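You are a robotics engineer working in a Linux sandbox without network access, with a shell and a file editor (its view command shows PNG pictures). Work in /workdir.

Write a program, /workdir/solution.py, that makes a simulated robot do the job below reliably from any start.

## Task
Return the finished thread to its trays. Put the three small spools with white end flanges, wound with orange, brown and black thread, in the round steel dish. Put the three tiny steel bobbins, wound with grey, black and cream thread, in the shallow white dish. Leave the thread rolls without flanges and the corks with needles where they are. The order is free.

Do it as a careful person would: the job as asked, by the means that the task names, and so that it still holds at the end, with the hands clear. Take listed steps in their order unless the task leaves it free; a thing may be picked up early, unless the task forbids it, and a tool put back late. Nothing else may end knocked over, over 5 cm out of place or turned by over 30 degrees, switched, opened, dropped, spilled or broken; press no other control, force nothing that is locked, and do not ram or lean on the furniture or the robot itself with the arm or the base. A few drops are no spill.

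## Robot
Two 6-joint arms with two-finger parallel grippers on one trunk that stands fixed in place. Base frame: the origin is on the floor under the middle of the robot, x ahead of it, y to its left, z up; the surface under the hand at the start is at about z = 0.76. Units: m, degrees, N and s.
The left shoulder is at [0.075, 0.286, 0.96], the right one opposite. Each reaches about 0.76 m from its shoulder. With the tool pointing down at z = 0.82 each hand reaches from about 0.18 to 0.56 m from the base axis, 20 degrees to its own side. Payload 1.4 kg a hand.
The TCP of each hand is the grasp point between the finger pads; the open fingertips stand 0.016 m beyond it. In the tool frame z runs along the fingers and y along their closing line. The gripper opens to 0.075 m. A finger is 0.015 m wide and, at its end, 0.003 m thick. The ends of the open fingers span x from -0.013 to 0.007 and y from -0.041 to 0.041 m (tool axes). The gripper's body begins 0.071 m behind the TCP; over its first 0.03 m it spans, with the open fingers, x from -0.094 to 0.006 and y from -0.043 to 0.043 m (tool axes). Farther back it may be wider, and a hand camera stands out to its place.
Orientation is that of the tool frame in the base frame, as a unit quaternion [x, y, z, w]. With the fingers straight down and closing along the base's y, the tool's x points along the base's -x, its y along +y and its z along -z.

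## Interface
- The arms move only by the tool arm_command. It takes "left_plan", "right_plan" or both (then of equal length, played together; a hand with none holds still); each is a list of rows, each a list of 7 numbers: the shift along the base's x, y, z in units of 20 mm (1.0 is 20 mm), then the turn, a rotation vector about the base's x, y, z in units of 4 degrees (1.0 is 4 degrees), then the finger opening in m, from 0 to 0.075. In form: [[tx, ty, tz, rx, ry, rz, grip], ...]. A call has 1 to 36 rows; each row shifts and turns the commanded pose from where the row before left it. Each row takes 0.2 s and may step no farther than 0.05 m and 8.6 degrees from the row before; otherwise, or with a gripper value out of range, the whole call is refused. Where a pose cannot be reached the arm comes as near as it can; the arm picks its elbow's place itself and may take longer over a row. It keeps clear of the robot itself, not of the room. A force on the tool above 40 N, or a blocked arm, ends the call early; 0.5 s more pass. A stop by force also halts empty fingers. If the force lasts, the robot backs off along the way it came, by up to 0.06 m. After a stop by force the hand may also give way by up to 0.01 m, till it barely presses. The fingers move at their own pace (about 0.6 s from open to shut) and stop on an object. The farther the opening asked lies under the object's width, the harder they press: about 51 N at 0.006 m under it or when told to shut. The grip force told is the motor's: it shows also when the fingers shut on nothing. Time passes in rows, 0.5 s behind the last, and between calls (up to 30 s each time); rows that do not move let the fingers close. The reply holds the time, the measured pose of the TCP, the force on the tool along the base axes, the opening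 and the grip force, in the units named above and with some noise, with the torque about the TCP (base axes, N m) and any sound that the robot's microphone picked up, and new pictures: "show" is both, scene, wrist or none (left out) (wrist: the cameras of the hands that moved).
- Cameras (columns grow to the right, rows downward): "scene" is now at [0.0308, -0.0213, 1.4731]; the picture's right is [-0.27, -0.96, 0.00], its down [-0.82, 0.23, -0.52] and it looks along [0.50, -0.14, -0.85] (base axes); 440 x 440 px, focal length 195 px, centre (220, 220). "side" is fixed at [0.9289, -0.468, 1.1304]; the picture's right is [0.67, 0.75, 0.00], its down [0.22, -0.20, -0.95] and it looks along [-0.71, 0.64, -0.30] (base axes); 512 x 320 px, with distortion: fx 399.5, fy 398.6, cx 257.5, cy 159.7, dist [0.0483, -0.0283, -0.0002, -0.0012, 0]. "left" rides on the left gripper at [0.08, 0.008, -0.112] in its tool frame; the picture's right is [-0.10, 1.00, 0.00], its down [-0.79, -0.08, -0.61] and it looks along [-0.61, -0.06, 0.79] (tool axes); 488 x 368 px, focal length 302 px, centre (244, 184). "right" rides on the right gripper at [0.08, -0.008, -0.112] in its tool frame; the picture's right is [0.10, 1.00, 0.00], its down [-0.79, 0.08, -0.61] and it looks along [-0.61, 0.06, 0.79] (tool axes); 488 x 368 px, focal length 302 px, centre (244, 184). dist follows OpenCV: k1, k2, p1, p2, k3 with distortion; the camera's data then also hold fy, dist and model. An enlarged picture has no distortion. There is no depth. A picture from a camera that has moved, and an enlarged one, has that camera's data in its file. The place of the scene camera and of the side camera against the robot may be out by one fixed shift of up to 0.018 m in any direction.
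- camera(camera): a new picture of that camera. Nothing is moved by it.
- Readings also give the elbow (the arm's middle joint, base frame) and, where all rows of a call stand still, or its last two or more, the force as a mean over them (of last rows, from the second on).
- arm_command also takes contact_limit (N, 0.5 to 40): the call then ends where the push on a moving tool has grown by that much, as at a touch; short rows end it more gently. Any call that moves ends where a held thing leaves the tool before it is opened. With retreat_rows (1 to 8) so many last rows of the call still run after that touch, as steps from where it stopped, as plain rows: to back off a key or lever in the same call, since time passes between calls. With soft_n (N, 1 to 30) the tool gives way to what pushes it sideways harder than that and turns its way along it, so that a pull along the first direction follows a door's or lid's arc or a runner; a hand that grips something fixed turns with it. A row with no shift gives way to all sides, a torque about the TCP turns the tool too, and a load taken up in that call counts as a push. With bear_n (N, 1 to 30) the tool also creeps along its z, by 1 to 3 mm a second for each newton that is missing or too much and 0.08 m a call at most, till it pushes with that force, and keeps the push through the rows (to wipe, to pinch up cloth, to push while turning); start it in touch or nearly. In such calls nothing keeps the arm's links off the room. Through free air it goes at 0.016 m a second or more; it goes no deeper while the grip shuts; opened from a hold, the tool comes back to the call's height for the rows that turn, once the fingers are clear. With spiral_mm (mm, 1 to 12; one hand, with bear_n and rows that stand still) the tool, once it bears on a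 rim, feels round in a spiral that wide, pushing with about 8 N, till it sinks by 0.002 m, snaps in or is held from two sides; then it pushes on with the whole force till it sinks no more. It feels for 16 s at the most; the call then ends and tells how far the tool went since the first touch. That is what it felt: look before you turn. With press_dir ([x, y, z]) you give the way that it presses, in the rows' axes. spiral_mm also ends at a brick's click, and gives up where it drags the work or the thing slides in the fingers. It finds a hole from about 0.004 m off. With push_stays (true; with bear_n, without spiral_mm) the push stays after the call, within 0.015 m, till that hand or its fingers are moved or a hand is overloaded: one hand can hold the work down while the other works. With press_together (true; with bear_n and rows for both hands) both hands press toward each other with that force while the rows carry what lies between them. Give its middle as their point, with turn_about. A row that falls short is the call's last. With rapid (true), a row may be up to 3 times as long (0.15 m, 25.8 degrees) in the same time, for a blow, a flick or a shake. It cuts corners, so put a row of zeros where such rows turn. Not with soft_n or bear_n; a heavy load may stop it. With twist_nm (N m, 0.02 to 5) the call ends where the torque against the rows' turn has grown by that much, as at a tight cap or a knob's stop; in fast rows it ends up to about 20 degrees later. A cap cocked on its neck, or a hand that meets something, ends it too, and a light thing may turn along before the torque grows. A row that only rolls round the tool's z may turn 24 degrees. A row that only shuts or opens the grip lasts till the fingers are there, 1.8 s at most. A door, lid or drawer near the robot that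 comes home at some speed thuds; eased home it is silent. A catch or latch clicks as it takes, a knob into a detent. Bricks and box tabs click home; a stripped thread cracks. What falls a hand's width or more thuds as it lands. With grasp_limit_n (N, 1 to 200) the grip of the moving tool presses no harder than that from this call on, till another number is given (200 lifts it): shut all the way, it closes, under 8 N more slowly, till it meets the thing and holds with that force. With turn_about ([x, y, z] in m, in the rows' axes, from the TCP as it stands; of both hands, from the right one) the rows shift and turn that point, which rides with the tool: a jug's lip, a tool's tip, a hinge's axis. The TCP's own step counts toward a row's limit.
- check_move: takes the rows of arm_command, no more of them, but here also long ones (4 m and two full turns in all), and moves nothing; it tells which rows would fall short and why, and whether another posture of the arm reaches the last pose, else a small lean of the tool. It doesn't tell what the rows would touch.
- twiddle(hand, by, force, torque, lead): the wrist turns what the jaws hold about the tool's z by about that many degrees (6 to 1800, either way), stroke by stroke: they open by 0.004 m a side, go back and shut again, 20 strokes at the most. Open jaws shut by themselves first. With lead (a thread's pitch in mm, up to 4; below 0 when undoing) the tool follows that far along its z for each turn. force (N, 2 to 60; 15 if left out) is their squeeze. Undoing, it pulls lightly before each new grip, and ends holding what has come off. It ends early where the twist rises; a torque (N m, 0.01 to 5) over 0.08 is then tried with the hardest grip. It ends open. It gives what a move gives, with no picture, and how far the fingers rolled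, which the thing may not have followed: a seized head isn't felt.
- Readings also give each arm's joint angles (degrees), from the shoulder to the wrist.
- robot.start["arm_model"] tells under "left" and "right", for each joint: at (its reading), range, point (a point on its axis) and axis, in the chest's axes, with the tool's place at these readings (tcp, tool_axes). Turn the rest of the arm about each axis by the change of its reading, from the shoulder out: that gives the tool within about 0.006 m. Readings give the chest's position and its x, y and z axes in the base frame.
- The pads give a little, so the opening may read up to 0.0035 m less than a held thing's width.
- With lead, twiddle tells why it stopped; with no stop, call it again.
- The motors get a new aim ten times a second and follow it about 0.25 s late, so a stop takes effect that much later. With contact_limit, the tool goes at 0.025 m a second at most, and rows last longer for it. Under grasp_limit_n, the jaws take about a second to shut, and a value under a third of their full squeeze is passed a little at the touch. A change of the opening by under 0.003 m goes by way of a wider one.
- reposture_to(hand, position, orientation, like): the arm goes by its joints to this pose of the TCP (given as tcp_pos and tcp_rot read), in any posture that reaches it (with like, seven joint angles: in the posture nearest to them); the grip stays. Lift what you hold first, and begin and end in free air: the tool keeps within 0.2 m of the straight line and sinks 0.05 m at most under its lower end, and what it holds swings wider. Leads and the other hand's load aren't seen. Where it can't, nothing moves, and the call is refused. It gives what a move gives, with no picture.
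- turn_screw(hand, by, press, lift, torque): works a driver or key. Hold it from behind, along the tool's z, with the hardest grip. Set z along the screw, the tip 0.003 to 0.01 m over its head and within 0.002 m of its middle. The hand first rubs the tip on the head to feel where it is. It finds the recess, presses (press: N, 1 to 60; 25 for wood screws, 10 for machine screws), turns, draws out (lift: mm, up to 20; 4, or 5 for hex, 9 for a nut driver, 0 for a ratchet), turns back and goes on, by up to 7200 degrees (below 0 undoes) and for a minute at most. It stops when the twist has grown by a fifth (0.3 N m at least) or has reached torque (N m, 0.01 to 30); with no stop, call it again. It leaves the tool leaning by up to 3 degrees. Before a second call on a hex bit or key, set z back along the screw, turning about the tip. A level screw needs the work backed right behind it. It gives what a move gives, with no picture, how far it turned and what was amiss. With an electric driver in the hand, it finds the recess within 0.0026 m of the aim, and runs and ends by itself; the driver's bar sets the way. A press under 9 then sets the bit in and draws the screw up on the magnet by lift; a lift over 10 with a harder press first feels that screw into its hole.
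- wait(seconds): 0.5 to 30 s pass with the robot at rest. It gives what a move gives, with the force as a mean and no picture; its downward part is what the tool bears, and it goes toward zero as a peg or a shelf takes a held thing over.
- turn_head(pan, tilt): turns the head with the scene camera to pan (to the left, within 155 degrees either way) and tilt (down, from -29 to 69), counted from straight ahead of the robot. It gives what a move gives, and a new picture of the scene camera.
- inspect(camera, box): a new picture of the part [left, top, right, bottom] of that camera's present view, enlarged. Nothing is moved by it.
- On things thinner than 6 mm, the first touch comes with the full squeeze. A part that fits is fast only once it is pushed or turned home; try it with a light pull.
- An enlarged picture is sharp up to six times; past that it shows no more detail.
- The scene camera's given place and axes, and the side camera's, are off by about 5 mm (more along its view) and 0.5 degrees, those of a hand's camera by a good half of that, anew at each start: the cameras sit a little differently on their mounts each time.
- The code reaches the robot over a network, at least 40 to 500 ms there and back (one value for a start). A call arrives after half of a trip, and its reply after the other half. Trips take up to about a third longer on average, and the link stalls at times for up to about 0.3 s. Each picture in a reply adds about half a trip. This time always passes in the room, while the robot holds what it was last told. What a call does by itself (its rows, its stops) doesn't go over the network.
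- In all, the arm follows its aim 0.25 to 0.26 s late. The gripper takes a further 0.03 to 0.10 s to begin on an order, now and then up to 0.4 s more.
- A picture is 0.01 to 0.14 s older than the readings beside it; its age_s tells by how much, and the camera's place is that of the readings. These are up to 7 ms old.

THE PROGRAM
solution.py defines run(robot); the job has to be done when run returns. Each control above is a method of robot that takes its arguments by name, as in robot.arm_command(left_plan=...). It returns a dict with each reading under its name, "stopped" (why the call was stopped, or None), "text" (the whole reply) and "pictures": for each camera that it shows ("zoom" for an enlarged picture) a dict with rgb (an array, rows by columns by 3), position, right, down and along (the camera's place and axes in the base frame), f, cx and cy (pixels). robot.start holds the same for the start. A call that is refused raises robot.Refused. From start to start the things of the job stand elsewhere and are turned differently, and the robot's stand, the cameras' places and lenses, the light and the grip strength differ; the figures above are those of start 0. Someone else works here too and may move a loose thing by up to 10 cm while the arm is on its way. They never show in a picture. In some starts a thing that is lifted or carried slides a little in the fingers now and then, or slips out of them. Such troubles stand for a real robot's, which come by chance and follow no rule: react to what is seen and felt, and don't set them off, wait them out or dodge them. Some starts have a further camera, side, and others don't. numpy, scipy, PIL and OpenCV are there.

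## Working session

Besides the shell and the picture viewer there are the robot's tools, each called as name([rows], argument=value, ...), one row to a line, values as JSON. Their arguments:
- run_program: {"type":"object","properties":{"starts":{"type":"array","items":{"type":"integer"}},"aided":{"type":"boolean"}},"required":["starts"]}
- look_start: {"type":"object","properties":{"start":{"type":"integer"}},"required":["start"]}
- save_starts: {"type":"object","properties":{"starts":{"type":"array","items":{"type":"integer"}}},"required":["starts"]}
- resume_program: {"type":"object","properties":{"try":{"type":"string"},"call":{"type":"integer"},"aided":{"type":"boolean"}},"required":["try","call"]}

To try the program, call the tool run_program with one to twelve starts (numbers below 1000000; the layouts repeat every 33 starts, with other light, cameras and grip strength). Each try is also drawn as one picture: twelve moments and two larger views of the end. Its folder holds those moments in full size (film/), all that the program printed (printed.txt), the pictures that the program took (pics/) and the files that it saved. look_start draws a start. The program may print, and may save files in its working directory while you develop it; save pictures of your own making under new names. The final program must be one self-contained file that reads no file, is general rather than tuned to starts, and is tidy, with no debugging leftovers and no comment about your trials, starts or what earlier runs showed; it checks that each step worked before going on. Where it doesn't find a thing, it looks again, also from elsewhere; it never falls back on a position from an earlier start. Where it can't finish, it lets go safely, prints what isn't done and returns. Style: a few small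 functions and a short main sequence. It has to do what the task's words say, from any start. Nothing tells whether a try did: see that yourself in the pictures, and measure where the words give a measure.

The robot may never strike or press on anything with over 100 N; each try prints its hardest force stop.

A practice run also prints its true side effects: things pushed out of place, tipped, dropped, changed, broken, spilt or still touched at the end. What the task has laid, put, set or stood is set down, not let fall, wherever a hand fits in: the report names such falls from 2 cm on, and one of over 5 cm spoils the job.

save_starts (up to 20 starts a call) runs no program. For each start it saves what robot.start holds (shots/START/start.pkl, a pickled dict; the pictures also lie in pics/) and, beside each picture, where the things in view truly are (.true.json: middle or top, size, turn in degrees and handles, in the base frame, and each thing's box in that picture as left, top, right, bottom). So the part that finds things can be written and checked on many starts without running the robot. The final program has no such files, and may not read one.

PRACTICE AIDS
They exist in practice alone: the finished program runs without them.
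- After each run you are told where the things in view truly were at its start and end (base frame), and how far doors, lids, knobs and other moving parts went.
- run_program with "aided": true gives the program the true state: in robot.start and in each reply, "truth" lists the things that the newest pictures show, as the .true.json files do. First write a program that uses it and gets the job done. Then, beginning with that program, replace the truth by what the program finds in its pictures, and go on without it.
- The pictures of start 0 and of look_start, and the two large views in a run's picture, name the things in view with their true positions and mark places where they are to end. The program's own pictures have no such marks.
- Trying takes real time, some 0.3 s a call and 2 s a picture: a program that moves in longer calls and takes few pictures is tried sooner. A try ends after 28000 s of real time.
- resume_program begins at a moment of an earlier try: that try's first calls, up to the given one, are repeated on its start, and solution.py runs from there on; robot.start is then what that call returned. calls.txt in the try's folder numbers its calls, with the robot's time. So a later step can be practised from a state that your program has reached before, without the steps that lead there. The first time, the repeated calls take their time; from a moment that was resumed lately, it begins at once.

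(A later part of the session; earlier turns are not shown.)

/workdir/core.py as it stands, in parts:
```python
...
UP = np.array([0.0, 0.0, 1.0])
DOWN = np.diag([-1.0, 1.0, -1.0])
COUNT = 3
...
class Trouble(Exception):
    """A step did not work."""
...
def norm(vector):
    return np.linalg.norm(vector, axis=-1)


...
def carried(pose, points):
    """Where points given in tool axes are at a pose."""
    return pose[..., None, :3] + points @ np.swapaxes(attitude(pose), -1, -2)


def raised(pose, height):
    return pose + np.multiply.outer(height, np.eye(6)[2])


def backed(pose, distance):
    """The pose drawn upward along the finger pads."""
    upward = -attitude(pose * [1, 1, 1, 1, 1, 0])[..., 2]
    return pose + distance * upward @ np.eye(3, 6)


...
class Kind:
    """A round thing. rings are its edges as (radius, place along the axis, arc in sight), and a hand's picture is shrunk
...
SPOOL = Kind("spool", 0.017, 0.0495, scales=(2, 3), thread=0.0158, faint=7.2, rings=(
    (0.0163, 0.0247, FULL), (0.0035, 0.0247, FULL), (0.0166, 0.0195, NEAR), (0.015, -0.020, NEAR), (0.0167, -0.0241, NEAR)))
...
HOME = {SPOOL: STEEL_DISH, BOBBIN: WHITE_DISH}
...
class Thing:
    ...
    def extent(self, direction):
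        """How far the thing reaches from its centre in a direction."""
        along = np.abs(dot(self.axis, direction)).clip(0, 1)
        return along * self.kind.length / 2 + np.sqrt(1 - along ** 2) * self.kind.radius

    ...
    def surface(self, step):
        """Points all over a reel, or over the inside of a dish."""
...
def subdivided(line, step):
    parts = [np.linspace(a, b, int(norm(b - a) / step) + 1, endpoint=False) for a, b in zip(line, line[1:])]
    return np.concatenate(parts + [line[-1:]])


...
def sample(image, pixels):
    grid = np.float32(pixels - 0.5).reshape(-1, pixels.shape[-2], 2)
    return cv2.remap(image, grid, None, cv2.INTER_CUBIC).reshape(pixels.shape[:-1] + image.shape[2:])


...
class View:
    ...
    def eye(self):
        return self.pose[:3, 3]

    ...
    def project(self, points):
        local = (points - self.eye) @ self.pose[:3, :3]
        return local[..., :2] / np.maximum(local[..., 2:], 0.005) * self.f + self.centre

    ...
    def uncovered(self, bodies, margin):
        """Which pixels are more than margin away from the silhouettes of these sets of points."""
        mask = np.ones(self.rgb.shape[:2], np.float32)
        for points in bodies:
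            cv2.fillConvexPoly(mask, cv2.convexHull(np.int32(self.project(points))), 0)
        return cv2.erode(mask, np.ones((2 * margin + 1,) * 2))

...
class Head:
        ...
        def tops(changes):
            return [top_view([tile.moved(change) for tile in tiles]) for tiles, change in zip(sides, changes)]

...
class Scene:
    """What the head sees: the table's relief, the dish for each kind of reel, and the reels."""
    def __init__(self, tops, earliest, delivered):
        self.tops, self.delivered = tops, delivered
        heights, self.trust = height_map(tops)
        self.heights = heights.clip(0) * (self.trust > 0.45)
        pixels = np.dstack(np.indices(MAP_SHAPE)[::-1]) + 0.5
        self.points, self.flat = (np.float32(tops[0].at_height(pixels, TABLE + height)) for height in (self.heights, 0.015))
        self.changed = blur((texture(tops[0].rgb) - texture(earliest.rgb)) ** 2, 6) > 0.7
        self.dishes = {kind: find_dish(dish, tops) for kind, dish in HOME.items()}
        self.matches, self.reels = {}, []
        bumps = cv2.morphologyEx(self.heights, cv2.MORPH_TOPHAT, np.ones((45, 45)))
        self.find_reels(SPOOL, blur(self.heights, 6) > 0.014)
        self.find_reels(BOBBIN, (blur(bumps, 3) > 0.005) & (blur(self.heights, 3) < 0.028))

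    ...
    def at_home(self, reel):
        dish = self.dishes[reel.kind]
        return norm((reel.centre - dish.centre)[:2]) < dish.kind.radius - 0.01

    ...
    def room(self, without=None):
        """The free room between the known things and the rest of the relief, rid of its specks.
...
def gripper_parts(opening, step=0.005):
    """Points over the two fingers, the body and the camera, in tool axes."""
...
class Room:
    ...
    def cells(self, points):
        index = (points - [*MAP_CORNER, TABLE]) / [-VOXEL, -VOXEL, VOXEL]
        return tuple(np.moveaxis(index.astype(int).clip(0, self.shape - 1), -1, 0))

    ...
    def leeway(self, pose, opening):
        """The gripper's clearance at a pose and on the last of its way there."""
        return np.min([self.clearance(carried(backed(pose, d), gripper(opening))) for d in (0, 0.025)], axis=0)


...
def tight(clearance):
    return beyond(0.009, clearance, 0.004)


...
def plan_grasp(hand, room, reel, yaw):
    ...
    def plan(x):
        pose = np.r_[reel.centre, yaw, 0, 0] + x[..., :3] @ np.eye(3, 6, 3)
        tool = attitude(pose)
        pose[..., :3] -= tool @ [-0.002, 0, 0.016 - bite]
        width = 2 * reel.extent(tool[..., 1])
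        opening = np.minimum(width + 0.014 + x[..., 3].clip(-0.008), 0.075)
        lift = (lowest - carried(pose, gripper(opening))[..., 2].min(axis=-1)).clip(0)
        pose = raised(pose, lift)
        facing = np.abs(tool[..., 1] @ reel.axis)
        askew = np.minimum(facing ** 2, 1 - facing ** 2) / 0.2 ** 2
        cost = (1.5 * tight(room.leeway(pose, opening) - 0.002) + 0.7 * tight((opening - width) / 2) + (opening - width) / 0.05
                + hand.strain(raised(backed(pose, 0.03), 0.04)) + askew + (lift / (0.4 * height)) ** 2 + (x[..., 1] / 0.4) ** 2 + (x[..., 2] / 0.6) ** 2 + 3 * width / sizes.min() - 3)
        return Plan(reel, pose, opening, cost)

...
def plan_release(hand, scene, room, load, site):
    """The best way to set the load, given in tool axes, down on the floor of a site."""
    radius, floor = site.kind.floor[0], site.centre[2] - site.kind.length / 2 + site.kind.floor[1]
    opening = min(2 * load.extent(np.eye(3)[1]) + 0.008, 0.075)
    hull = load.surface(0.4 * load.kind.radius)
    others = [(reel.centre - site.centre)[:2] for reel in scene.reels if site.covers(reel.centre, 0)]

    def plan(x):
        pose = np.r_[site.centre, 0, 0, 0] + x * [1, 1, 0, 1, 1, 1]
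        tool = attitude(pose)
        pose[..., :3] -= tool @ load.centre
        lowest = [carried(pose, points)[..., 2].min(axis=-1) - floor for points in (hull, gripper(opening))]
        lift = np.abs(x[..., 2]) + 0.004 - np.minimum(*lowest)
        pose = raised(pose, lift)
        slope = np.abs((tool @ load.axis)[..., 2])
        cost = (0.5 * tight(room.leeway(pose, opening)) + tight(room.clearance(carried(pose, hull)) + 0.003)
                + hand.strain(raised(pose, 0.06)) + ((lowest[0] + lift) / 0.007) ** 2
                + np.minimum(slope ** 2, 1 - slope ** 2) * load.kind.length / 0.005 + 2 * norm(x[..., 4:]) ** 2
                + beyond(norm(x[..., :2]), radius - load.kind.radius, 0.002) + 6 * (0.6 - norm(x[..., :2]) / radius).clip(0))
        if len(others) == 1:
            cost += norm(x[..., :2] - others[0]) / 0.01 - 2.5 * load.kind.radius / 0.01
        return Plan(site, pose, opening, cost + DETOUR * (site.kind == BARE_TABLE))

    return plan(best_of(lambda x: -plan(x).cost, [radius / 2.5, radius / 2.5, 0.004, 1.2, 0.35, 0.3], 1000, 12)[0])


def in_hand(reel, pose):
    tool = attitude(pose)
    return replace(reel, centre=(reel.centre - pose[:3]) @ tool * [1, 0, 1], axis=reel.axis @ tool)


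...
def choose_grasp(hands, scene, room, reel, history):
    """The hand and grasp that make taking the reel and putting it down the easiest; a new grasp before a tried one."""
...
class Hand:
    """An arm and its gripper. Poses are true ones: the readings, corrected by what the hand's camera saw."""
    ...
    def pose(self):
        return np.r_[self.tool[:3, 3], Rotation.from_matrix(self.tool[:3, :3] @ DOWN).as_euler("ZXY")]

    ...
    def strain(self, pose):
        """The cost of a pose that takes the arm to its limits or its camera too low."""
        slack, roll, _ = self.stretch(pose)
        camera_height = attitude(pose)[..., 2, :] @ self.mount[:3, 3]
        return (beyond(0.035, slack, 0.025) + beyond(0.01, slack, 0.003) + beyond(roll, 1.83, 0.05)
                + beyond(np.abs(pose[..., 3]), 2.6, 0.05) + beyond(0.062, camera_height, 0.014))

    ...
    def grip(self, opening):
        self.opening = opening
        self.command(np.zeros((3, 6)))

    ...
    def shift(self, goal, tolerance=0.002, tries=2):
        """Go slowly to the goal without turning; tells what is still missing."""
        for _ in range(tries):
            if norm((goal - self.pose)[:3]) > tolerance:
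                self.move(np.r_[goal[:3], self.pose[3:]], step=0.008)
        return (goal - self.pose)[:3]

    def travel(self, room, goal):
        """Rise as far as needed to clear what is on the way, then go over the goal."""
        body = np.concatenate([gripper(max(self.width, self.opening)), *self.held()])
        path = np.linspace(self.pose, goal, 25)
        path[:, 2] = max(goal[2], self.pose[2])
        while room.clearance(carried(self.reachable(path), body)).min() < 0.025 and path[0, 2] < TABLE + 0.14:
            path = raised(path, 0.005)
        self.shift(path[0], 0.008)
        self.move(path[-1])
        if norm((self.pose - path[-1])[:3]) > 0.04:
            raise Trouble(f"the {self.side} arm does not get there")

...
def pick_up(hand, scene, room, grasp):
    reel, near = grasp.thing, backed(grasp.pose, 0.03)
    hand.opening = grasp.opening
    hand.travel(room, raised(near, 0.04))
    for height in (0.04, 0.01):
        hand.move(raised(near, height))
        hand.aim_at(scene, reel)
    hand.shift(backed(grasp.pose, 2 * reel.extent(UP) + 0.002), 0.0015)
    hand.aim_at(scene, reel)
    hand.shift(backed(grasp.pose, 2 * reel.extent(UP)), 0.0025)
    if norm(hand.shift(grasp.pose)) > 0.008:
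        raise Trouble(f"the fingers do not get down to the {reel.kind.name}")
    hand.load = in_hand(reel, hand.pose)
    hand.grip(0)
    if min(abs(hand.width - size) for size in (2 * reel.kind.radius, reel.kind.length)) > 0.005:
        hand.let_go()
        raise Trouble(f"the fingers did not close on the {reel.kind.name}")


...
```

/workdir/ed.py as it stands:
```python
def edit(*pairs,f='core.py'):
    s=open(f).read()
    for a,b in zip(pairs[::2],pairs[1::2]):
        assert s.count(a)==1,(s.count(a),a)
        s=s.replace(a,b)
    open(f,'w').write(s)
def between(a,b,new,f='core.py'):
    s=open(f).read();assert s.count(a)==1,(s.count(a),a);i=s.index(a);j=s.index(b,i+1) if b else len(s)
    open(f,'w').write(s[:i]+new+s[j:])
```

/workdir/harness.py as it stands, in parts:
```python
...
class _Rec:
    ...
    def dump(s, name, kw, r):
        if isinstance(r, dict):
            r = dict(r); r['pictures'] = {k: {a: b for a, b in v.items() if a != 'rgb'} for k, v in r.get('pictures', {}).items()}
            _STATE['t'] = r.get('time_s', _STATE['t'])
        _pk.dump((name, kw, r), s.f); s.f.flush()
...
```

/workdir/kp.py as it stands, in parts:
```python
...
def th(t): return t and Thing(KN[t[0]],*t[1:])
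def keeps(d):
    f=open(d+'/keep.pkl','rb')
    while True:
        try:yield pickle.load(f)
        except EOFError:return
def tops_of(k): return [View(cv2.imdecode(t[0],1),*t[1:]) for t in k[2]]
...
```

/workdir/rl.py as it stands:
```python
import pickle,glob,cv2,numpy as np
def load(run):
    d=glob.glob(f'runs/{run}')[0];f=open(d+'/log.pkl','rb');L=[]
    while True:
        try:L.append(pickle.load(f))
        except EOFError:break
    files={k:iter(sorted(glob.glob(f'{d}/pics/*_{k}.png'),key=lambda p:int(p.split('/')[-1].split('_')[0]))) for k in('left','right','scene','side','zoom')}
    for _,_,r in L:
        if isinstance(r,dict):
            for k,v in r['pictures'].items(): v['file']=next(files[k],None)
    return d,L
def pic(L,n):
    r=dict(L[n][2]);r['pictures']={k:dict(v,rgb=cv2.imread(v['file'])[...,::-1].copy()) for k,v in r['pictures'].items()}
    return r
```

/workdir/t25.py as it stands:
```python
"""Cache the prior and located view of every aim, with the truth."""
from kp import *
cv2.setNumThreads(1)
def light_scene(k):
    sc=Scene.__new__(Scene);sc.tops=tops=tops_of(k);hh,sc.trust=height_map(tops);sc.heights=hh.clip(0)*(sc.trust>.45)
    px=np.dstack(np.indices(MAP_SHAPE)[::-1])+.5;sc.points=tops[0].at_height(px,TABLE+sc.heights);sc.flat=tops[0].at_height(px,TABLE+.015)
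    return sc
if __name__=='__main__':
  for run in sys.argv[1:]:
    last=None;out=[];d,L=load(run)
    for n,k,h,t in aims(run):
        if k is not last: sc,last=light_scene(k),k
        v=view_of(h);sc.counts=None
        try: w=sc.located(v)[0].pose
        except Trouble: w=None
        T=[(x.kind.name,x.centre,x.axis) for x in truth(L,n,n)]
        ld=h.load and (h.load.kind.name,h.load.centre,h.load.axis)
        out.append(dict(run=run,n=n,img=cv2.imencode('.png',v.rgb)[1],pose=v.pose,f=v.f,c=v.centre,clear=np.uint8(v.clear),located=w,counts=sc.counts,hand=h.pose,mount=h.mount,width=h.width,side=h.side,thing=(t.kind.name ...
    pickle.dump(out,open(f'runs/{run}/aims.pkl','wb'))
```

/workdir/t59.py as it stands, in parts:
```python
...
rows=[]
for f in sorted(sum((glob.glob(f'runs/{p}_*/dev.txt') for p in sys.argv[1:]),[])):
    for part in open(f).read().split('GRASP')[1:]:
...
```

```bash
cd /workdir && cat > t60.py <<'E'
"""Relief around the first reel."""
from t25 import *
ims=[]
for a in sys.argv[1:]:
    run,_,i=a.partition(':');d,L=load(run);k=[k for k in keeps(d) if k[0]=='scene'][int(i or 0)]
    T=[th(x) for x in k[3]];sc=light_scene(k);sc.dishes=dict(zip(HOME,T[:2]));sc.reels=T[2:]
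    reel=min([t for t in T[2:] if not sc.at_home(t)],key=lambda t:(t.kind!=SPOOL,t.centre[0]));room=sc.room(reel)
    r,c,_=room.cells(reel.centre);rel=room.relief[r-50:r+50,c-50:c+50]
    A=cv2.applyColorMap(cv2.resize(np.uint8(np.clip(rel/.05,0,1)*255),None,fx=4,fy=4,interpolation=0),cv2.COLORMAP_JET)
    g=reel.centre+np.dstack([*(-(np.indices((400,400))-200)*.0005),np.zeros((400,400))])
    B=sample(sc.tops[0].rgb,sc.tops[0].project(g))[...,::-1].copy()
    for lv,col in((.006,(0,255,0)),(.02,(0,0,255))): cv2.drawContours(B,cv2.findContours(cv2.resize(np.uint8(rel>lv),None,fx=4,fy=4,interpolation=0),cv2.RETR_LIST,1)[0],-1,col,1)
    cv2.putText(A,a[9:],(4,20),0,.6,(255,255,255),1);ims.append(np.vstack([A,B]))
cv2.imwrite('v/a.png',np.hstack(ims))
E
python t60.py 020_start549334 020_start265222 020_start611033 019_start4229
```

```text
(no output)
```

View /workdir/v/a.png

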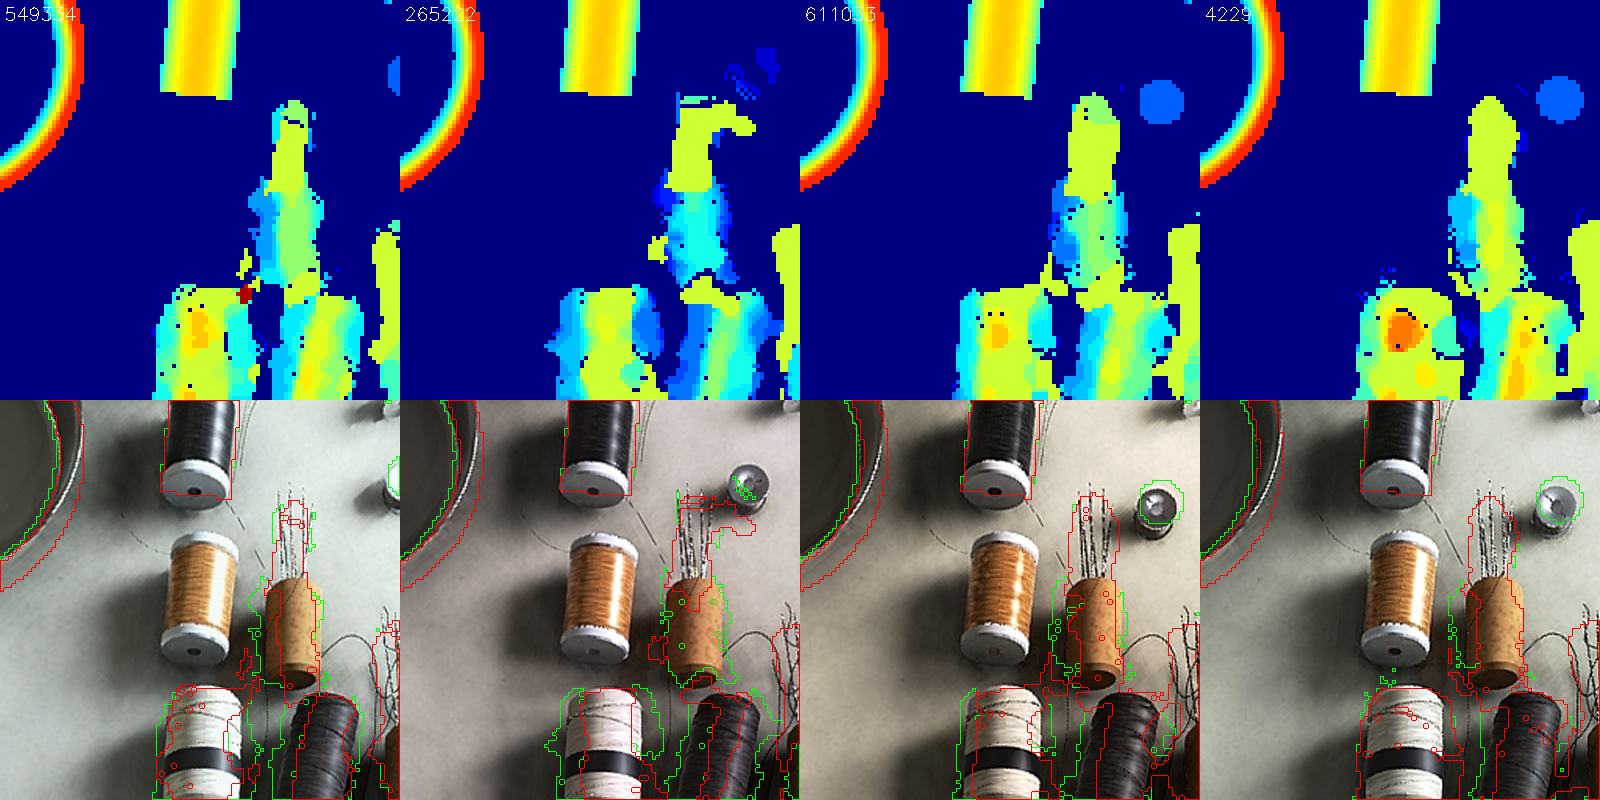

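```bash
cd /workdir && cat > t61.py <<'E'
from rl import *
import sys,os
E=[]
for run in sorted(os.listdir('runs')):
    if run[:3] not in sys.argv[1:]: continue
    d,L=load(run);last={}
    for n,(name,kw,r) in enumerate(L):
        if name=='arm_command':
            side='left' if 'left_plan' in kw else 'right';P=np.array(kw[side+'_plan']);c=P[:,:3].sum(0)*20
            if np.abs(P[:,3:6].sum(0)).max()<.01 and c[2]<-7 and P[0,6]>.015:
                e=c-(np.array(r[side+'_tcp_pos'])-last[side])*1e3;E.append((np.linalg.norm(e),run,n,c.round(),e.round(),r[side+'_force']))
        if isinstance(r,dict) and 'left_tcp_pos' in r: last={s:np.array(r[s+'_tcp_pos']) for s in('left','right')}
E.sort(key=lambda e:-e[0]);print(len(E),np.percentile([e[0] for e in E],[50,80,90,95,98]).round(1))
for e in E[:18]: print(*e[1:])
E
python t61.py 017 018 019 020
```

```text
392 [1.7 3.  4.1 5.6 9.8]
020_start549334 28 [ -1.  -1. -36.] [ -7.  21. -24.] [-1.6, 0.5, 4.6]
020_start549334 29 [ -7.  21. -24.] [ -6.  25. -14.] [-1.9, -2.0, 7.0]
020_start265222 28 [ -0.  -0. -35.] [ -3.   4. -29.] [-1.1, 1.8, 15.8]
020_start839014 28 [ -3.   0. -35.] [ -3.   2. -23.] [-2.1, 1.8, 8.2]
019_start3115 283 [ -1.   2. -32.] [ -2.  -2. -21.] [2.0, 2.6, 8.8]
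020_start265222 29 [ -3.   4. -29.] [-2. 20.  3.] [-3.4, 1.0, 11.9]
019_start3115 284 [ -2.  -2. -21.] [ 10.  -1. -16.] [1.6, 3.8, 14.0]
017_start27 181 [ -1.  -0. -23.] [ -3.   2. -10.] [4.8, -1.7, 2.8]
017_start27 182 [ -3.   2. -10.] [-2.  2. -9.] [-7.3, 5.9, 4.1]
017_start13 239 [ -0.   0. -18.] [-2. -1. -8.] [2.0, 0.8, 0.6]
017_start13 240 [-2. -1. -8.] [-2. -1. -7.] [-6.2, -2.5, 4.3]
017_start11 196 [  3.  -2. -11.] [-1. -0. -7.] [-4.0, -0.7, 0.4]
017_start3 216 [  2.  -1. -11.] [-1.  2. -6.] [1.4, -0.4, -0.6]
020_start252939 185 [ -2.   0. -20.] [ 1. -1.  6.] [-1.5, 1.0, 0.5]
017_start11 113 [ -1.  -3. -35.] [-2. -0. -6.] [-2.1, 1.1, 1.3]
019_start3115 47 [ -1.   2. -34.] [ 0. -0. -6.] [-4.1, -3.9, -0.4]
020_start839014 29 [ -3.   2. -23.] [-1.  0.  6.] [-7.4, 5.4, 5.0]
019_start2057 190 [  2.   2. -13.] [-2. -1. -5.] [0.3, 0.4, 1.1]
```

```bash
cd /workdir && cat > e21.py <<'E'
from ed import *
edit('width + 0.014 + x[..., 3].clip(-0.008)','width + 0.014 + np.abs(x[..., 3])',
'0.7 * tight((opening - width) / 2)','1.5 * tight((opening - width) / 2)',
'''    hand.shift(backed(grasp.pose, 2 * reel.extent(UP)), 0.0025)
    if norm(hand.shift(grasp.pose)) > 0.008:
        raise Trouble(f"the fingers do not get down to the {reel.kind.name}")
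    hand.load = in_hand(reel, hand.pose)
    hand.grip(0)
    if min(abs(hand.width - size) for size in (2 * reel.kind.radius, reel.kind.length)) > 0.005:
''','''    hand.shift(backed(grasp.pose, 2 * reel.extent(UP) + 0.001), 0.002)
    hand.lower(grasp.pose)
    hand.load = in_hand(reel, hand.pose)
    hand.grip(0)
    sizes = np.array([2 * reel.kind.radius, reel.kind.length, 2 * hand.load.extent(CLOSING)])
    if np.abs(sizes - hand.width).min() > 0.005:
''',
'load.extent(np.eye(3)[1])','load.extent(CLOSING)',
'DOWN = np.diag','CLOSING = np.array([0.0, 1.0, 0.0])\nDOWN = np.diag',
'''    def travel(self, room, goal):''','''    def lower(self, goal):
        """Go down to the goal in short steps; back up at once if something holds the hand."""
        start = self.pose
        for point in (*subdivided(np.array([start, np.r_[goal[:3], start[3:]]]), 0.019)[1:], goal):
            missing = self.shift(point, tries=1)
            if norm(missing) > 0.008:
                self.shift(start - np.pad(missing, (0, 3)), tries=1)
                raise Trouble("something is in the fingers' way")

    def travel(self, room, goal):''',
'''        self.matches, self.reels = {}, []
''','''        self.trust *= tops[0].uncovered([self.dishes[SPOOL].surface(0.01)], 0)  # steel mirrors what is round it
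        self.matches, self.reels = {}, []
''')
E
python e21.py; python - <<'E'
import re
s=open('/workdir/t25.py').read()
s=s.replace("    return sc\n","    sc.trust*=tops[0].uncovered([th(k[3][0]).surface(.01)],0)\n    return sc\n");open('/workdir/t25.py','w').write(s)
E
time timeout 575 python t58.py $(ls runs | grep 020_)
```

```text
66 approaches; time per look 2.3
020_start252939 23 l s 0.44 [ 1. 12.  1.] [ 1. -0.  5.] [ 2.  1. -0.] 1 was [0. 0. 0.]
020_start252939 25 l s 0.35 [ 2. 13.  1.] [ 1. -0.  6.] [4. 2. 0.] 1 was [ 3. 13.  1.]
020_start252939 28 l s 0.33 [ 2. 13.  1.] [1. 0. 6.] [4. 3. 0.] 1 was [ 6. 16.  1.]

020_start252939 182 l b 0.48 [ 0. 10.  0.] [-0.  2.  4.] [-0.  3.  0.] 1 was [2. 9. 0.]
020_start252939 184 l b 0.40 [ 1. 12.  0.] [-1.  2.  5.] [0. 1. 0.] 1 was [ 0. 14.  1.]
020_start252939 187 l b 0.35 [-1. 15.  2.] [-0.  2.  5.] [ 1.  6. -0.] 1 was [ 2. 13.  1.]

020_start265222 23 l s 0.38 [10. 21. -3.] [2. 4. 3.] [-2. -1. -0.] 1 was [0. 0. 0.]
020_start265222 25 l s 0.31 [11. 25. -5.] [2. 4. 2.] [-1. -3. -0.] 1 was [ 8. 20. -4.]
020_start265222 27 l s 0.33 [11. 24. -5.] [3. 4. 3.] [-1. -2. -0.] 1 was [ 9. 22. -5.]

020_start265222 175 l b 0.18 [ 14.  21. -12.] [2. 4. 2.] [-4. -2. -1.] 1 was [ 12.  22. -11.]
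020_start265222 177 l b 0.28 [ 13.  22. -12.] [2. 5. 2.] [-3. -5.  0.] 1 was [ 10.  18. -13.]
020_start265222 179 l b 0.09 [ 10.  16. -12.] [2. 5. 2.] [1. 1. 0.] 1 was [ 10.  15. -13.]

020_start549334 257 r b 0.44 [2. 5. 0.] [ 0. -0. -1.] [ 2.  1. -0.] 1 was [ 5.  6. -1.]
020_start549334 259 r b 0.32 [2. 4. 0.] [ 0. -0. -1.] [ 2.  1. -0.] 1 was [4. 5. 1.]
020_start549334 262 r b 0.34 [1. 4. 1.] [ 0. -1. -1.] [ 2.  1. -0.] 1 was [4. 6. 0.]

020_start583767 187 l b 0.48 [-1.  7. -1.] [-1.  0.  2.] [-1.  1.  0.] 1 was [-2.  7. -3.]
020_start583767 189 l b 0.35 [-2.  7. -2.] [-1.  0.  2.] [-0.  2.  0.] 1 was [-2.  8. -1.]
020_start583767 192 l b 0.32 [-0.  9. -2.] [-1.  0.  3.] [-0.  3. -0.] 1 was [-2.  9. -2.]

020_start611033 23 l s 0.30 [ 3.  7. -3.] [ 2. -2. -1.] [-2. -2. -0.] 1 was [0. 0. 0.]
020_start611033 25 l s 0.33 [ 2.  6. -4.] [ 2. -2. -1.] [-1. -1. -0.] 1 was [ 1.  5. -4.]
020_start611033 28 l s 0.34 [ 2.  6. -4.] [ 2. -2. -1.] [-1. -1. -0.] 1 was [ 1.  5. -4.]

020_start611033 54 l s 0.19 [ 2.  6. -4.] [ 2. -2. -1.] [-2. -4. -0.] 1 was [ 2.  6. -4.]
020_start611033 56 l s 0.15 [ 1.  3. -4.] [ 2. -2. -1.] [0. 1. 1.] 1 was [ 1.  3. -4.]
020_start611033 58 l s 0.16 [ 1.  3. -4.] [ 2. -2. -1.] [0. 0. 0.] 1 was [ 1.  3. -4.]

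020_start611033 330 l s 0.36 [5. 6. 0.] [ 2. -1. -1.] [-2. -0. -0.] 1 was [ 4.  5. -0.]
020_start611033 332 l s 0.30 [6. 8. 2.] [ 3. -1. -1.] [-2. -1. -0.] 1 was [ 2.  5. -0.]
020_start611033 335 l s 0.27 [6. 7. 3.] [ 2. -0. -2.] [-2. -0. -0.] 1 was [ 3.  6. -0.]

real	5m47.493s
user	10m48.047s
sys	0m4.311s
```

```bash
cd /workdir && time timeout 575 python t51.py $(ls runs | grep -E "020_|019_")
```

```text
019_start1026 Sr[79, 3, -8] o66 c3.9 t23 | Sl[-6, 0, 0] o51 c0.4 t19 | Sl[-3, -6, -6] o52 c0.6 t84 | Bl[-97, 0, 0] o38 c3.0 t12 | Bl[-75, 0, -24] o28 c1.4 t43 | Bl[-86, 0, -19] o29 c0.7 t68
019_start10861 Sl[-5, -25, -5] o52 c4.1 t7 | Sr[-6, -8, -7] o50 c0.8 t20 | Sr[-3, 1, -15] o52 c0.6 t76 | Br[16, 0, 0] o38 c3.0 t13 | Br[-74, 0, -23] o26 c1.2 t46 | Br[-85, 0, 2] o29 c0.4 t84 | Sl[-4, 7, -13] o66 c2.8 t87
019_start2057 Sl[-6, -16, 5] o49 c2.9 t4 | Sl[-6, -1, -16] o52 c0.6 t16 | Sl[-5, -1, -28] o53 c1.3 t53 | Bl[-48, 0, -21] o39 c4.4 t9 | Br[-74, 1, -25] o30 c2.3 t41 | Br[-87, 0, 9] o29 c0.5 t85
019_start3115 Sl[-7, -19, 1] o50 c2.9 t4 | Sl[-7, -21, 0] o49 c3.0 t2
019_start4229 Sl[-6, -28, -1] o52 c4.8 t9 | Sl[-5, -1, -18] o52 c0.7 t15 | Sl[-3, -6, -26] o51 c1.6 t61 | Bl[-67, 0, -23] o40 c4.7 t11 | Br[16, -10, -12] o40 c4.4 t38 | Br[-89, -3, 22] o28 c3.1 t88
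019_start5340 Sl[-6, -27, 0] o50 c4.3 t8 | Sl[-6, -1, -16] o52 c0.6 t15 | Sl[-4, -2, -26] o62 c1.4 t57 | Bl[-30, 0, -21] o38 c4.3 t14 | Sl[6, 0, 0] o52 c0.4 t5
019_start6406 Sl[-8, -19, 3] o50 c3.0 t5 | Sr[-6, -8, -6] o50 c0.8 t19 | Sr[-5, -2, -16] o51 c0.7 t76 | Br[21, 0, 0] o38 c3.0 t12 | Br[105, 0, 1] o27 c0.6 t29 | Br[-87, 0, 0] o29 c0.4 t80
019_start7518 Sl[-6, -28, -8] o53 c5.1 t9 | Sl[-5, 0, -19] o52 c0.7 t14 | Sl[-3, -4, -27] o51 c1.5 t57 | Br[-78, 0, 2] o30 c2.5 t58 | Br[-88, 1, 14] o29 c0.8 t87 | Bl[-34, 0, -21] o38 c4.5 t14 | Sl[0, 0, -12] o48 c2.1 t6
019_start8633 Sl[-6, -27, 13] o50 c5.0 t7 | Sl[-5, 0, -1] o52 c0.4 t17 | Sl[-3, 0, -14] o52 c0.5 t77 | Bl[60, 0, 0] o38 c3.0 t1 | Bl[-74, 0, -23] o26 c1.0 t47 | Bl[-85, 1, -29] o29 c2.0 t59
019_start9748 Sl[-6, -15, 0] o50 c3.0 t2 | Sl[-6, -2, -6] o52 c0.4 t18 | Sl[-4, -1, -19] o52 c0.7 t71 | Bl[62, -2, 7] o38 c3.6 t3 | Bl[-75, -2, -29] o27 c3.2 t41 | Br[-85, 0, 3] o29 c0.4 t83
020_start252939 Sl[-94, -4, -12] o67 c5.9 t20 | Sl[-6, 0, -17] o52 c0.6 t14 | Sl[-6, -5, -26] o55 c1.7 t64 | Bl[-47, 0, -21] o39 c4.4 t10 | Bl[-77, 6, -30] o29 c6.1 t36 | Br[-90, -1, 26] o30 c2.5 t86
020_start265222 Sl[-7, -26, 5] o52 c4.2 t7 | Sl[-25, 0, 0] o51 c0.4 t13 | Bl[-50, 0, -8] o38 c3.1 t16
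020_start44593 Sl[-8, -26, 0] o52 c3.9 t8 | Sl[-6, -1, -7] o52 c0.4 t18 | Sl[-3, -1, -19] o52 c0.7 t70 | Bl[-79, 0, -17] o39 c3.8 t22 | Bl[-74, -2, -29] o30 c2.5 t41 | Br[93, 0, -2] o28 c0.4 t67
020_start469625 Sl[-8, -26, 1] o52 c4.4 t7 | Sr[-6, 0, 0] o51 c0.4 t19 | Sr[-2, -4, -11] o52 c0.6 t83 | Br[-8, 0, 0] o38 c3.0 t25 | Br[5, -6, -4] o52 c3.9 t83 | Br[-72, -7, -4] o34 c3.1 t58
020_start486691 Sl[-6, -25, -2] o52 c3.8 t8 | Sl[-6, -2, -14] o52 c0.6 t18 | Sr[-4, 3, -10] o53 c0.5 t79 | Br[74, 0, 0] o38 c3.0 t12 | Br[-74, 0, -25] o26 c1.3 t43 | Br[-86, 0, -1] o29 c0.4 t80
020_start549334 Sl[-8, -22, 2] o63 c4.5 t6 | Sl[-17, 3, -6] o51 c0.5 t36 | Sl[-6, -1, -16] o52 c0.6 t15 | Sl[-4, -2, -27] o52 c1.2 t54 | Bl[-45, 0, -26] o39 c5.1 t24 | Br[-72, 1, -25] o28 c3.2 t43 | Br[56, 0, -24] o26 c1.6 t51 | Br[70, -2, -16] o48 c2.8 t72
020_start583767 Sl[-6, -26, -1] o55 c4.7 t9 | Sl[-6, -1, -6] o52 c0.4 t18 | Sl[-3, -2, -18] o51 c0.7 t74 | Bl[-69, 0, -14] o38 c3.5 t13 | Bl[-46, 23, -22] o41 c22.6 t113
020_start611033 Sl[-14, -22, 3] o59 c4.6 t6 | Sl[-122, 0, 0] o75 c4.9 t40
020_start798089 Sl[-11, -24, 6] o54 c4.4 t7 | Sl[-6, -1, -8] o52 c0.4 t17 | Sl[-4, -1, -20] o52 c0.8 t69 | Bl[-76, 0, -13] o39 c3.5 t10 | Br[17, -6, -7] o51 c3.9 t37 | Br[-86, 0, 3] o29 c0.4 t82
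020_start839014 Sl[-8, -28, 0] o53 c4.6 t9 | Sl[-6, -1, -16] o52 c0.6 t16 | Sl[-3, -2, -28] o52 c1.2 t53 | Bl[-65, 0, -20] o39 c4.3 t8 | Br[106, 0, -7] o29 c0.9 t38 | Br[-85, 1, 12] o29 c0.7 t85
real	4m59.383s
user	9m45.483s
sys	0m4.101s
```

```bash
cd /workdir && python - <<'E'
from ed import *
edit('''        cost = (1.5 * tight(room.leeway(pose, opening) - 0.002) + 1.5 * tight((opening - width) / 2) + (opening - width) / 0.05
                + hand.strain(raised(backed(pose, 0.03), 0.04)) + askew + (lift / (0.4 * height)) ** 2 + (x[..., 1] / 0.4) ** 2 + (x[..., 2] / 0.6) ** 2 + 3 * width / sizes.min() - 3)
''','''        cost = (1.5 * tight(room.leeway(pose, opening) - 0.002) + 1.5 * tight(play) + play / 0.025
                + askew + (lift / (0.4 * height)) ** 2 + 3.4 * (width / sizes.min() - 1) ** 2
                + norm(x[..., 1:3] / [0.3, 0.6]) ** 2 + hand.strain(raised(backed(pose, 0.03), 0.04)))
''','''        lift = (lowest - carried''','''        play = (opening - width) / 2
        lift = (lowest - carried''')
E
cat > t62.py <<'E'
"""Planned grasps for the first spool and the flat bobbin, against the true neighbours."""
from t25 import *
from multiprocessing import Pool
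from scipy.spatial import cKDTree
import os
class R: pass
def prep(run):
    f=f'v/r62_{run}.pkl'
    if os.path.exists(f): return pickle.load(open(f,'rb'))
    d,L=load(run);r=R();r.start=pic(L,0);hands=[Hand(r,h) for h in('left','right')]
    for h in hands: h.robot=None;h.reading={k:v for k,v in h.reading.items() if k!='pictures'}
    o=[];seen=set()
    for k in keeps(d):
        if k[0]!='scene': continue
        T=[th(x) for x in k[3]];sc=Scene.__new__(Scene);sc.dishes=dict(zip(HOME,T[:2]))
        out=[t for t in T[2:] if not sc.at_home(t)]
        if not out: continue
        reel=min(out,key=lambda t:(t.kind!=SPOOL,t.centre[0]))
        key=reel.kind.name,abs(reel.axis[2])>.9
        if key in seen or key==('bobbin',False): continue
        seen.add(key);sc=light_scene(k);sc.dishes=dict(zip(HOME,T[:2]));sc.reels=T[2:];del sc.points,sc.flat;sc.tops=sc.tops[:1]
        o.append((sc,reel))
    pickle.dump((hands,o),open(f,'wb'));return hands,o
def job(run):
    hands,S=prep(run);o=[]
    c=np.r_[S[0][0].dishes[SPOOL].centre[:2],0]
    cork=Thing(Kind('c',.014,.046),c+[-.088,-.18,.774],np.eye(3)[0]).surface(.002)
    roll=Thing(Kind('c',.019,.05),c+[-.151,-.135,.779],np.eye(3)[0]).surface(.002)
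    nd=np.concatenate([np.linspace(c+[-.065,-.18+y*.5,.774+z*.5],c+[-.022,-.18+y,.774+z],20) for y,z in((-.006,.015),(.003,.017),(0,.008),(-.009,.002),(.009,.005))])
    nd2=np.mgrid[-.135:-.085:12j,-.255:-.225:8j,.77:.793:6j].reshape(3,-1).T+c
    tree=cKDTree(np.r_[cork,nd,nd2,roll])
    for sc,reel in S:
        room=sc.room(reel);h,g=choose_grasp(hands,sc,room,reel,[])
        cl=tree.query(carried(g.pose,np.concatenate(gripper_parts(g.opening,.002))))[0].min()
        o.append('%s%s%s o%.0f c%.1f m%.0f t%.0f'%(reel.kind.name[0].upper(),h.side[0],np.degrees(g.pose[3:]).astype(int).tolist(),g.opening*1e3,g.cost,room.leeway(g.pose,g.opening)*1e3,cl*1e3))
    return '%-16s '%run+' | '.join('%-40s'%x for x in o)
if __name__=='__main__':
    with Pool(2) as p: print('\n'.join(p.map(job,sys.argv[1:],1)))
E
time python t62.py $(ls runs | grep -E "020_|019_")
```

```text
019_start1026    Sr[80, 3, -7] o67 c3.3 m7 t12            | Bl[-110, 0, 0] o38 c3.1 m12 t9          
019_start10861   Sl[-12, -21, 11] o55 c4.7 m9 t3          | Br[21, 0, 0] o39 c3.1 m15 t12           
019_start2057    Sl[-6, -13, -5] o51 c3.1 m7 t3           | Bl[-49, 0, -21] o39 c4.4 m11 t9         
019_start3115    Sl[-6, -20, 3] o50 c3.4 m9 t5           
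019_start4229    Sl[-13, -23, 7] o60 c5.4 m10 t5          | Bl[-66, 0, -23] o40 c4.7 m11 t11        
019_start5340    Sl[-13, -24, 0] o57 c5.0 m10 t6          | Bl[-42, 0, -21] o39 c4.3 m12 t12        
019_start6406    Sl[-9, -14, 0] o50 c3.1 m7 t3            | Br[-18, 0, 0] o38 c3.1 m17 t10          
019_start7518    Sl[-12, -21, 0] o67 c5.2 m9 t4           | Bl[-37, 0, -21] o38 c4.5 m12 t13        
019_start8633    Sl[-7, -26, 18] o51 c6.0 m9 t6           | Bl[-142, 0, 0] o38 c3.1 m22 t1          
019_start9748    Sl[-6, -14, 1] o51 c3.2 m7 t2            | Bl[63, 0, 12] o38 c3.7 m10 t1           
020_start252939  Sl[-94, -4, -13] o67 c5.3 m5 t12         | Bl[-49, 0, -21] o39 c4.4 m10 t8         
020_start265222  Sl[-96, 0, -10] o64 c4.8 m5 t11          | Bl[-47, 0, -8] o39 c3.2 m12 t15         
020_start44593   Sl[-13, -19, 10] o57 c4.4 m8 t3          | Bl[-81, 0, -17] o38 c3.8 m11 t23        
020_start469625  Sl[-9, -23, -4] o60 c5.0 m11 t6          | Br[-14, 0, 0] o38 c3.1 m19 t25          
020_start486691  Sl[-14, -20, 0] o57 c4.2 m9 t4           | Br[78, 0, 0] o38 c3.1 m13 t13           
020_start549334  Sl[-11, -21, -2] o65 c5.0 m11 t5         | Bl[-43, 0, -26] o38 c5.1 m15 t23        
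020_start583767  Sl[-4, -25, -1] o58 c5.6 m9 t8           | Bl[-70, 0, -14] o39 c3.6 m12 t14        
020_start611033  Sl[-97, 0, -22] o66 c5.1 m5 t11         
020_start798089  Sl[-12, -23, 2] o56 c4.9 m10 t6          | Bl[-81, 0, -13] o38 c3.6 m12 t12        
020_start839014  Sl[-13, -20, 1] o64 c4.9 m9 t4           | Bl[-65, 0, -20] o38 c4.3 m11 t8         
real	2m12.769s
user	4m8.631s
sys	0m8.567s
```

```bash
cd /workdir && cat > t63.py <<'E'
"""Cork before (top) and at the end (bottom)."""
from t25 import *
ims=[]
for run in sys.argv[1:]:
    d,L=load(run);S=[k for k in keeps(d) if k[0]=='scene'];S=[k for k in S if np.allclose(k[2][0][1],S[0][2][0][1],atol=.003)]
    c=np.r_[S[0][3][0][1][:2],0]+[-.08,-.18,.78];g=c+np.dstack([*(-(np.indices((250,190))-np.array([125,95])[:,None,None])*.0007),np.zeros((250,190))])
    P=[sample(t.rgb,t.project(g))[...,::-1].copy() for t in (tops_of(S[0])[0],tops_of(S[-1])[0])]
    gr=[l for l in open(d+'/dev.txt') if 'GRASP' in l][0].split(']')[1].split()[-3:]
    cv2.putText(P[0],run[9:],(4,14),0,.5,(0,0,255),1);cv2.putText(P[1],' '.join(gr),(4,14),0,.5,(0,0,255),1);ims.append(np.vstack(P))
cv2.imwrite('v/a.png',np.vstack([np.hstack(ims[:10]),np.hstack(ims[10:20])]) if len(ims)==20 else np.hstack(ims))
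E
python t63.py $(ls runs | grep -E "020_|019_")
```

```text
(no output)
```

View /workdir/v/a.png

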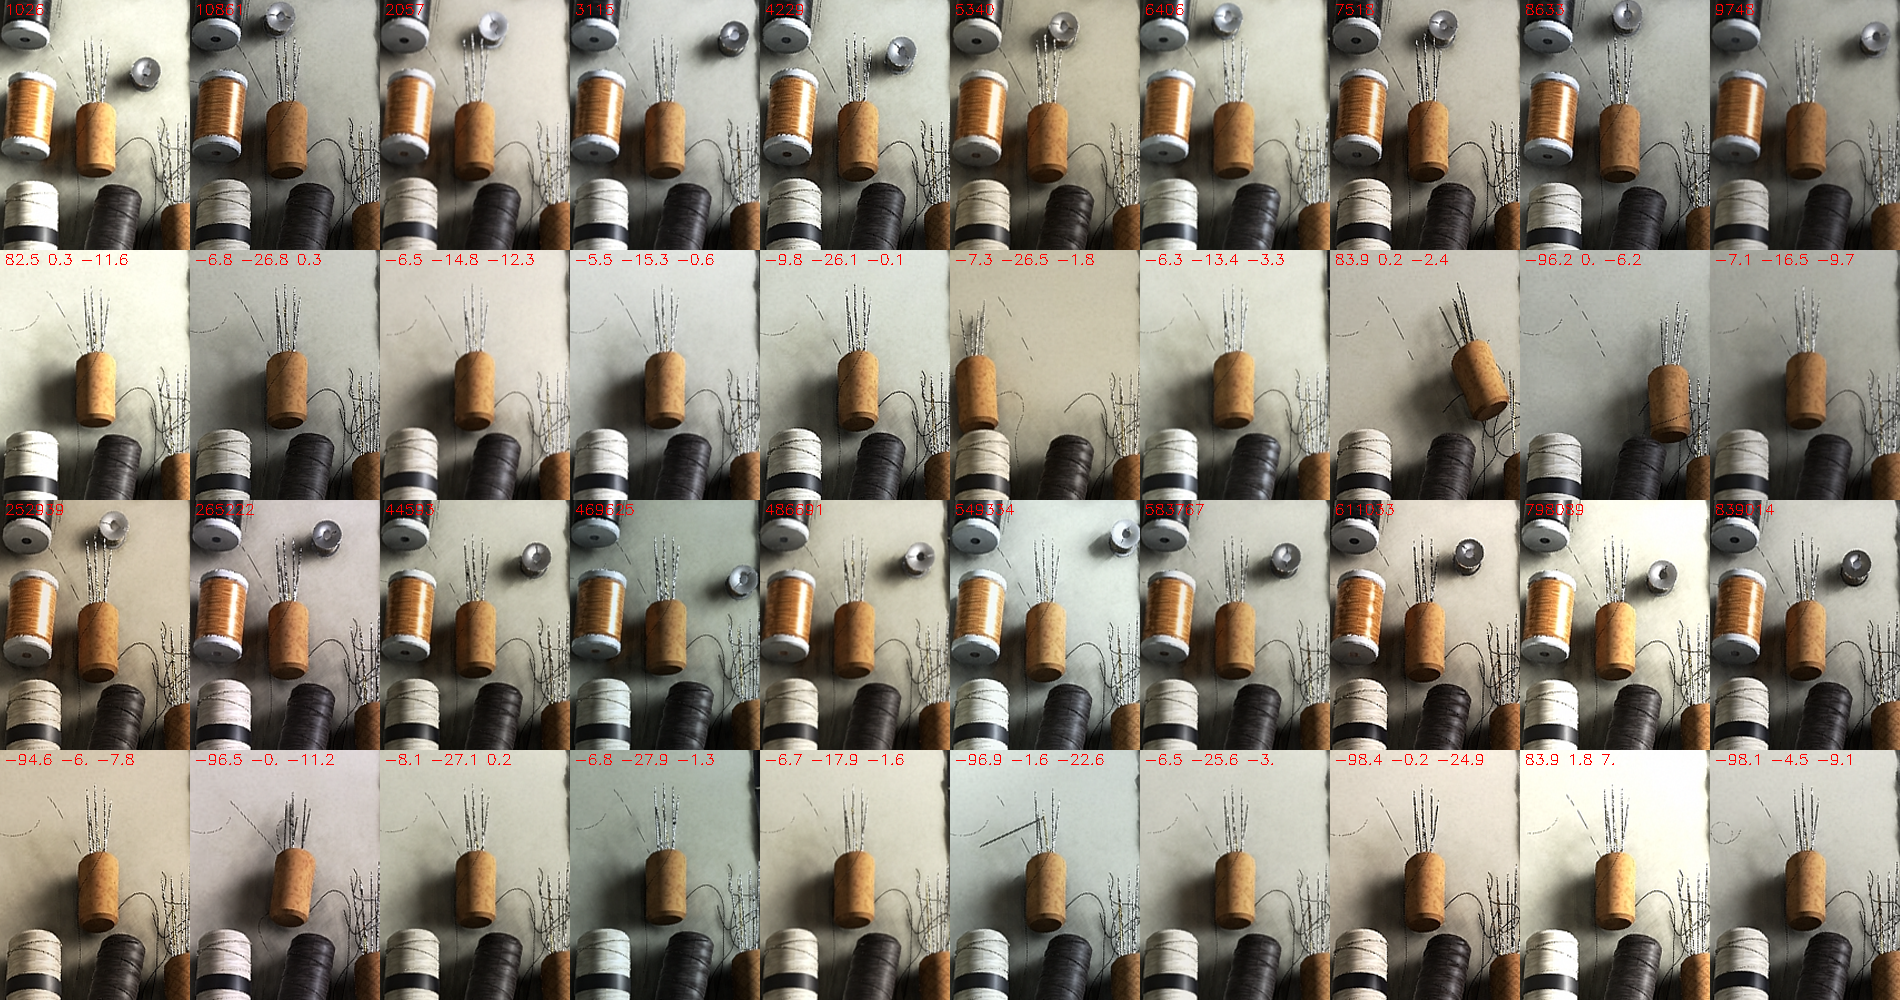

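```bash
cd /workdir && cat > t64.py <<'E'
"""Cork through the surveys."""
from t25 import *
rows=[]
for run in sys.argv[1:]:
    d,L=load(run);S=[k for k in keeps(d) if k[0]=='scene'];S=[k for k in S if np.allclose(k[2][0][1],S[0][2][0][1],atol=.003)]
    c=np.r_[S[0][3][0][1][:2],0]+[-.04,-.19,.78];g=c+np.dstack([*(-(np.indices((380,220))-np.array([190,110])[:,None,None])*.0007),np.zeros((380,220))])
    P=[]
    for k in S[:8]:
        t=tops_of(k)[0];P.append(sample(t.rgb,t.project(g))[...,::-1].copy());cv2.putText(P[-1],run[9:]+' %d'%k[1],(4,14),0,.5,(0,0,255),1)
    rows.append(np.hstack(P+[P[0]*0]*(8-len(P))))
cv2.imwrite('v/a.png',np.vstack(rows))
E
python t64.py 019_start5340 019_start7518 019_start8633; grep -E "GRASP|TROUBLE" runs/019_start{5340,7518,8633}/dev.txt | cut -c14-
```

```text
t5340/dev.txt:[20 15s] GRASP left [377.7  -1.3  31.4  -7.3 -26.5  -1.8] open 51 cost 4.2
t5340/dev.txt:[59 106s] GRASP left [455.6  -2.9  21.8  -6.6  -1.2 -18.7] open 51 cost 0.7
t5340/dev.txt:[101 197s] GRASP left [520.9   1.7  21.8  -5.2  -1.1 -27.6] open 57 cost 1.4
t5340/dev.txt:[144 295s] GRASP left [443.5 -58.6  18.8 -40.7   0.  -22.8] open 37 cost 4.6
t5340/dev.txt:[152 332s] TROUBLE the bobbin is not where it was
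t5340/dev.txt:[172 349s] GRASP right [486.7 -99.2  21.8 -74.2   1.9 -25.5] open 27 cost 1.6
t5340/dev.txt:[216 446s] GRASP right [ 524.5 -107.    22.1  -87.6    0.2    5.6] open 23 cost 0.7
t5340/dev.txt:[257 535s] GRASP right [450.8 -64.9  18.4 138.1  -0.2  -3.3] open 42 cost 3.1
t7518/dev.txt:[20 17s] GRASP right [393.3  -4.8  21.9  83.9   0.2  -2.4] open 57 cost 4.0
t7518/dev.txt:[62 122s] GRASP left [469.1  -1.2  22.   -5.9  -1.5 -18.9] open 52 cost 0.7
t7518/dev.txt:[102 214s] GRASP left [534.5   4.4  22.2  -3.5  -2.  -27.2] open 51 cost 1.2
t7518/dev.txt:[144 317s] GRASP right [ 502.9 -102.    22.1  -77.4    0.6    2.3] open 26 cost 2.4
t7518/dev.txt:[184 409s] GRASP right [ 539.5 -104.8   22.1  -87.7    0.     5.5] open 28 cost 0.4
t7518/dev.txt:[243 521s] GRASP left [455.1 -57.3  18.8 -38.8  -0.  -20.5] open 38 cost 4.2
t8633/dev.txt:[20 14s] GRASP left [341.6  54.2  21.8 -96.2   0.   -6.2] open 56 cost 4.6
t8633/dev.txt:[59 101s] GRASP left [419.   52.9  21.9  -5.9  -0.1  -2.2] open 51 cost 0.4
t8633/dev.txt:[99 183s] GRASP left [484.6  58.3  21.8  -3.7  -1.5 -11.5] open 51 cost 0.5
t8633/dev.txt:[139 267s] GRASP left [ 420.5    0.    18.5 -131.6   -0.     0.1] open 38 cost 3.0
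t8633/dev.txt:[180 354s] GRASP left [449.8 -44.   21.4 -74.5   0.3 -21.9] open 26 cost 0.9
t8633/dev.txt:[222 441s] GRASP left [486.9 -44.7  21.5 -86.1   1.3 -29.5] open 28 cost 2.0
```

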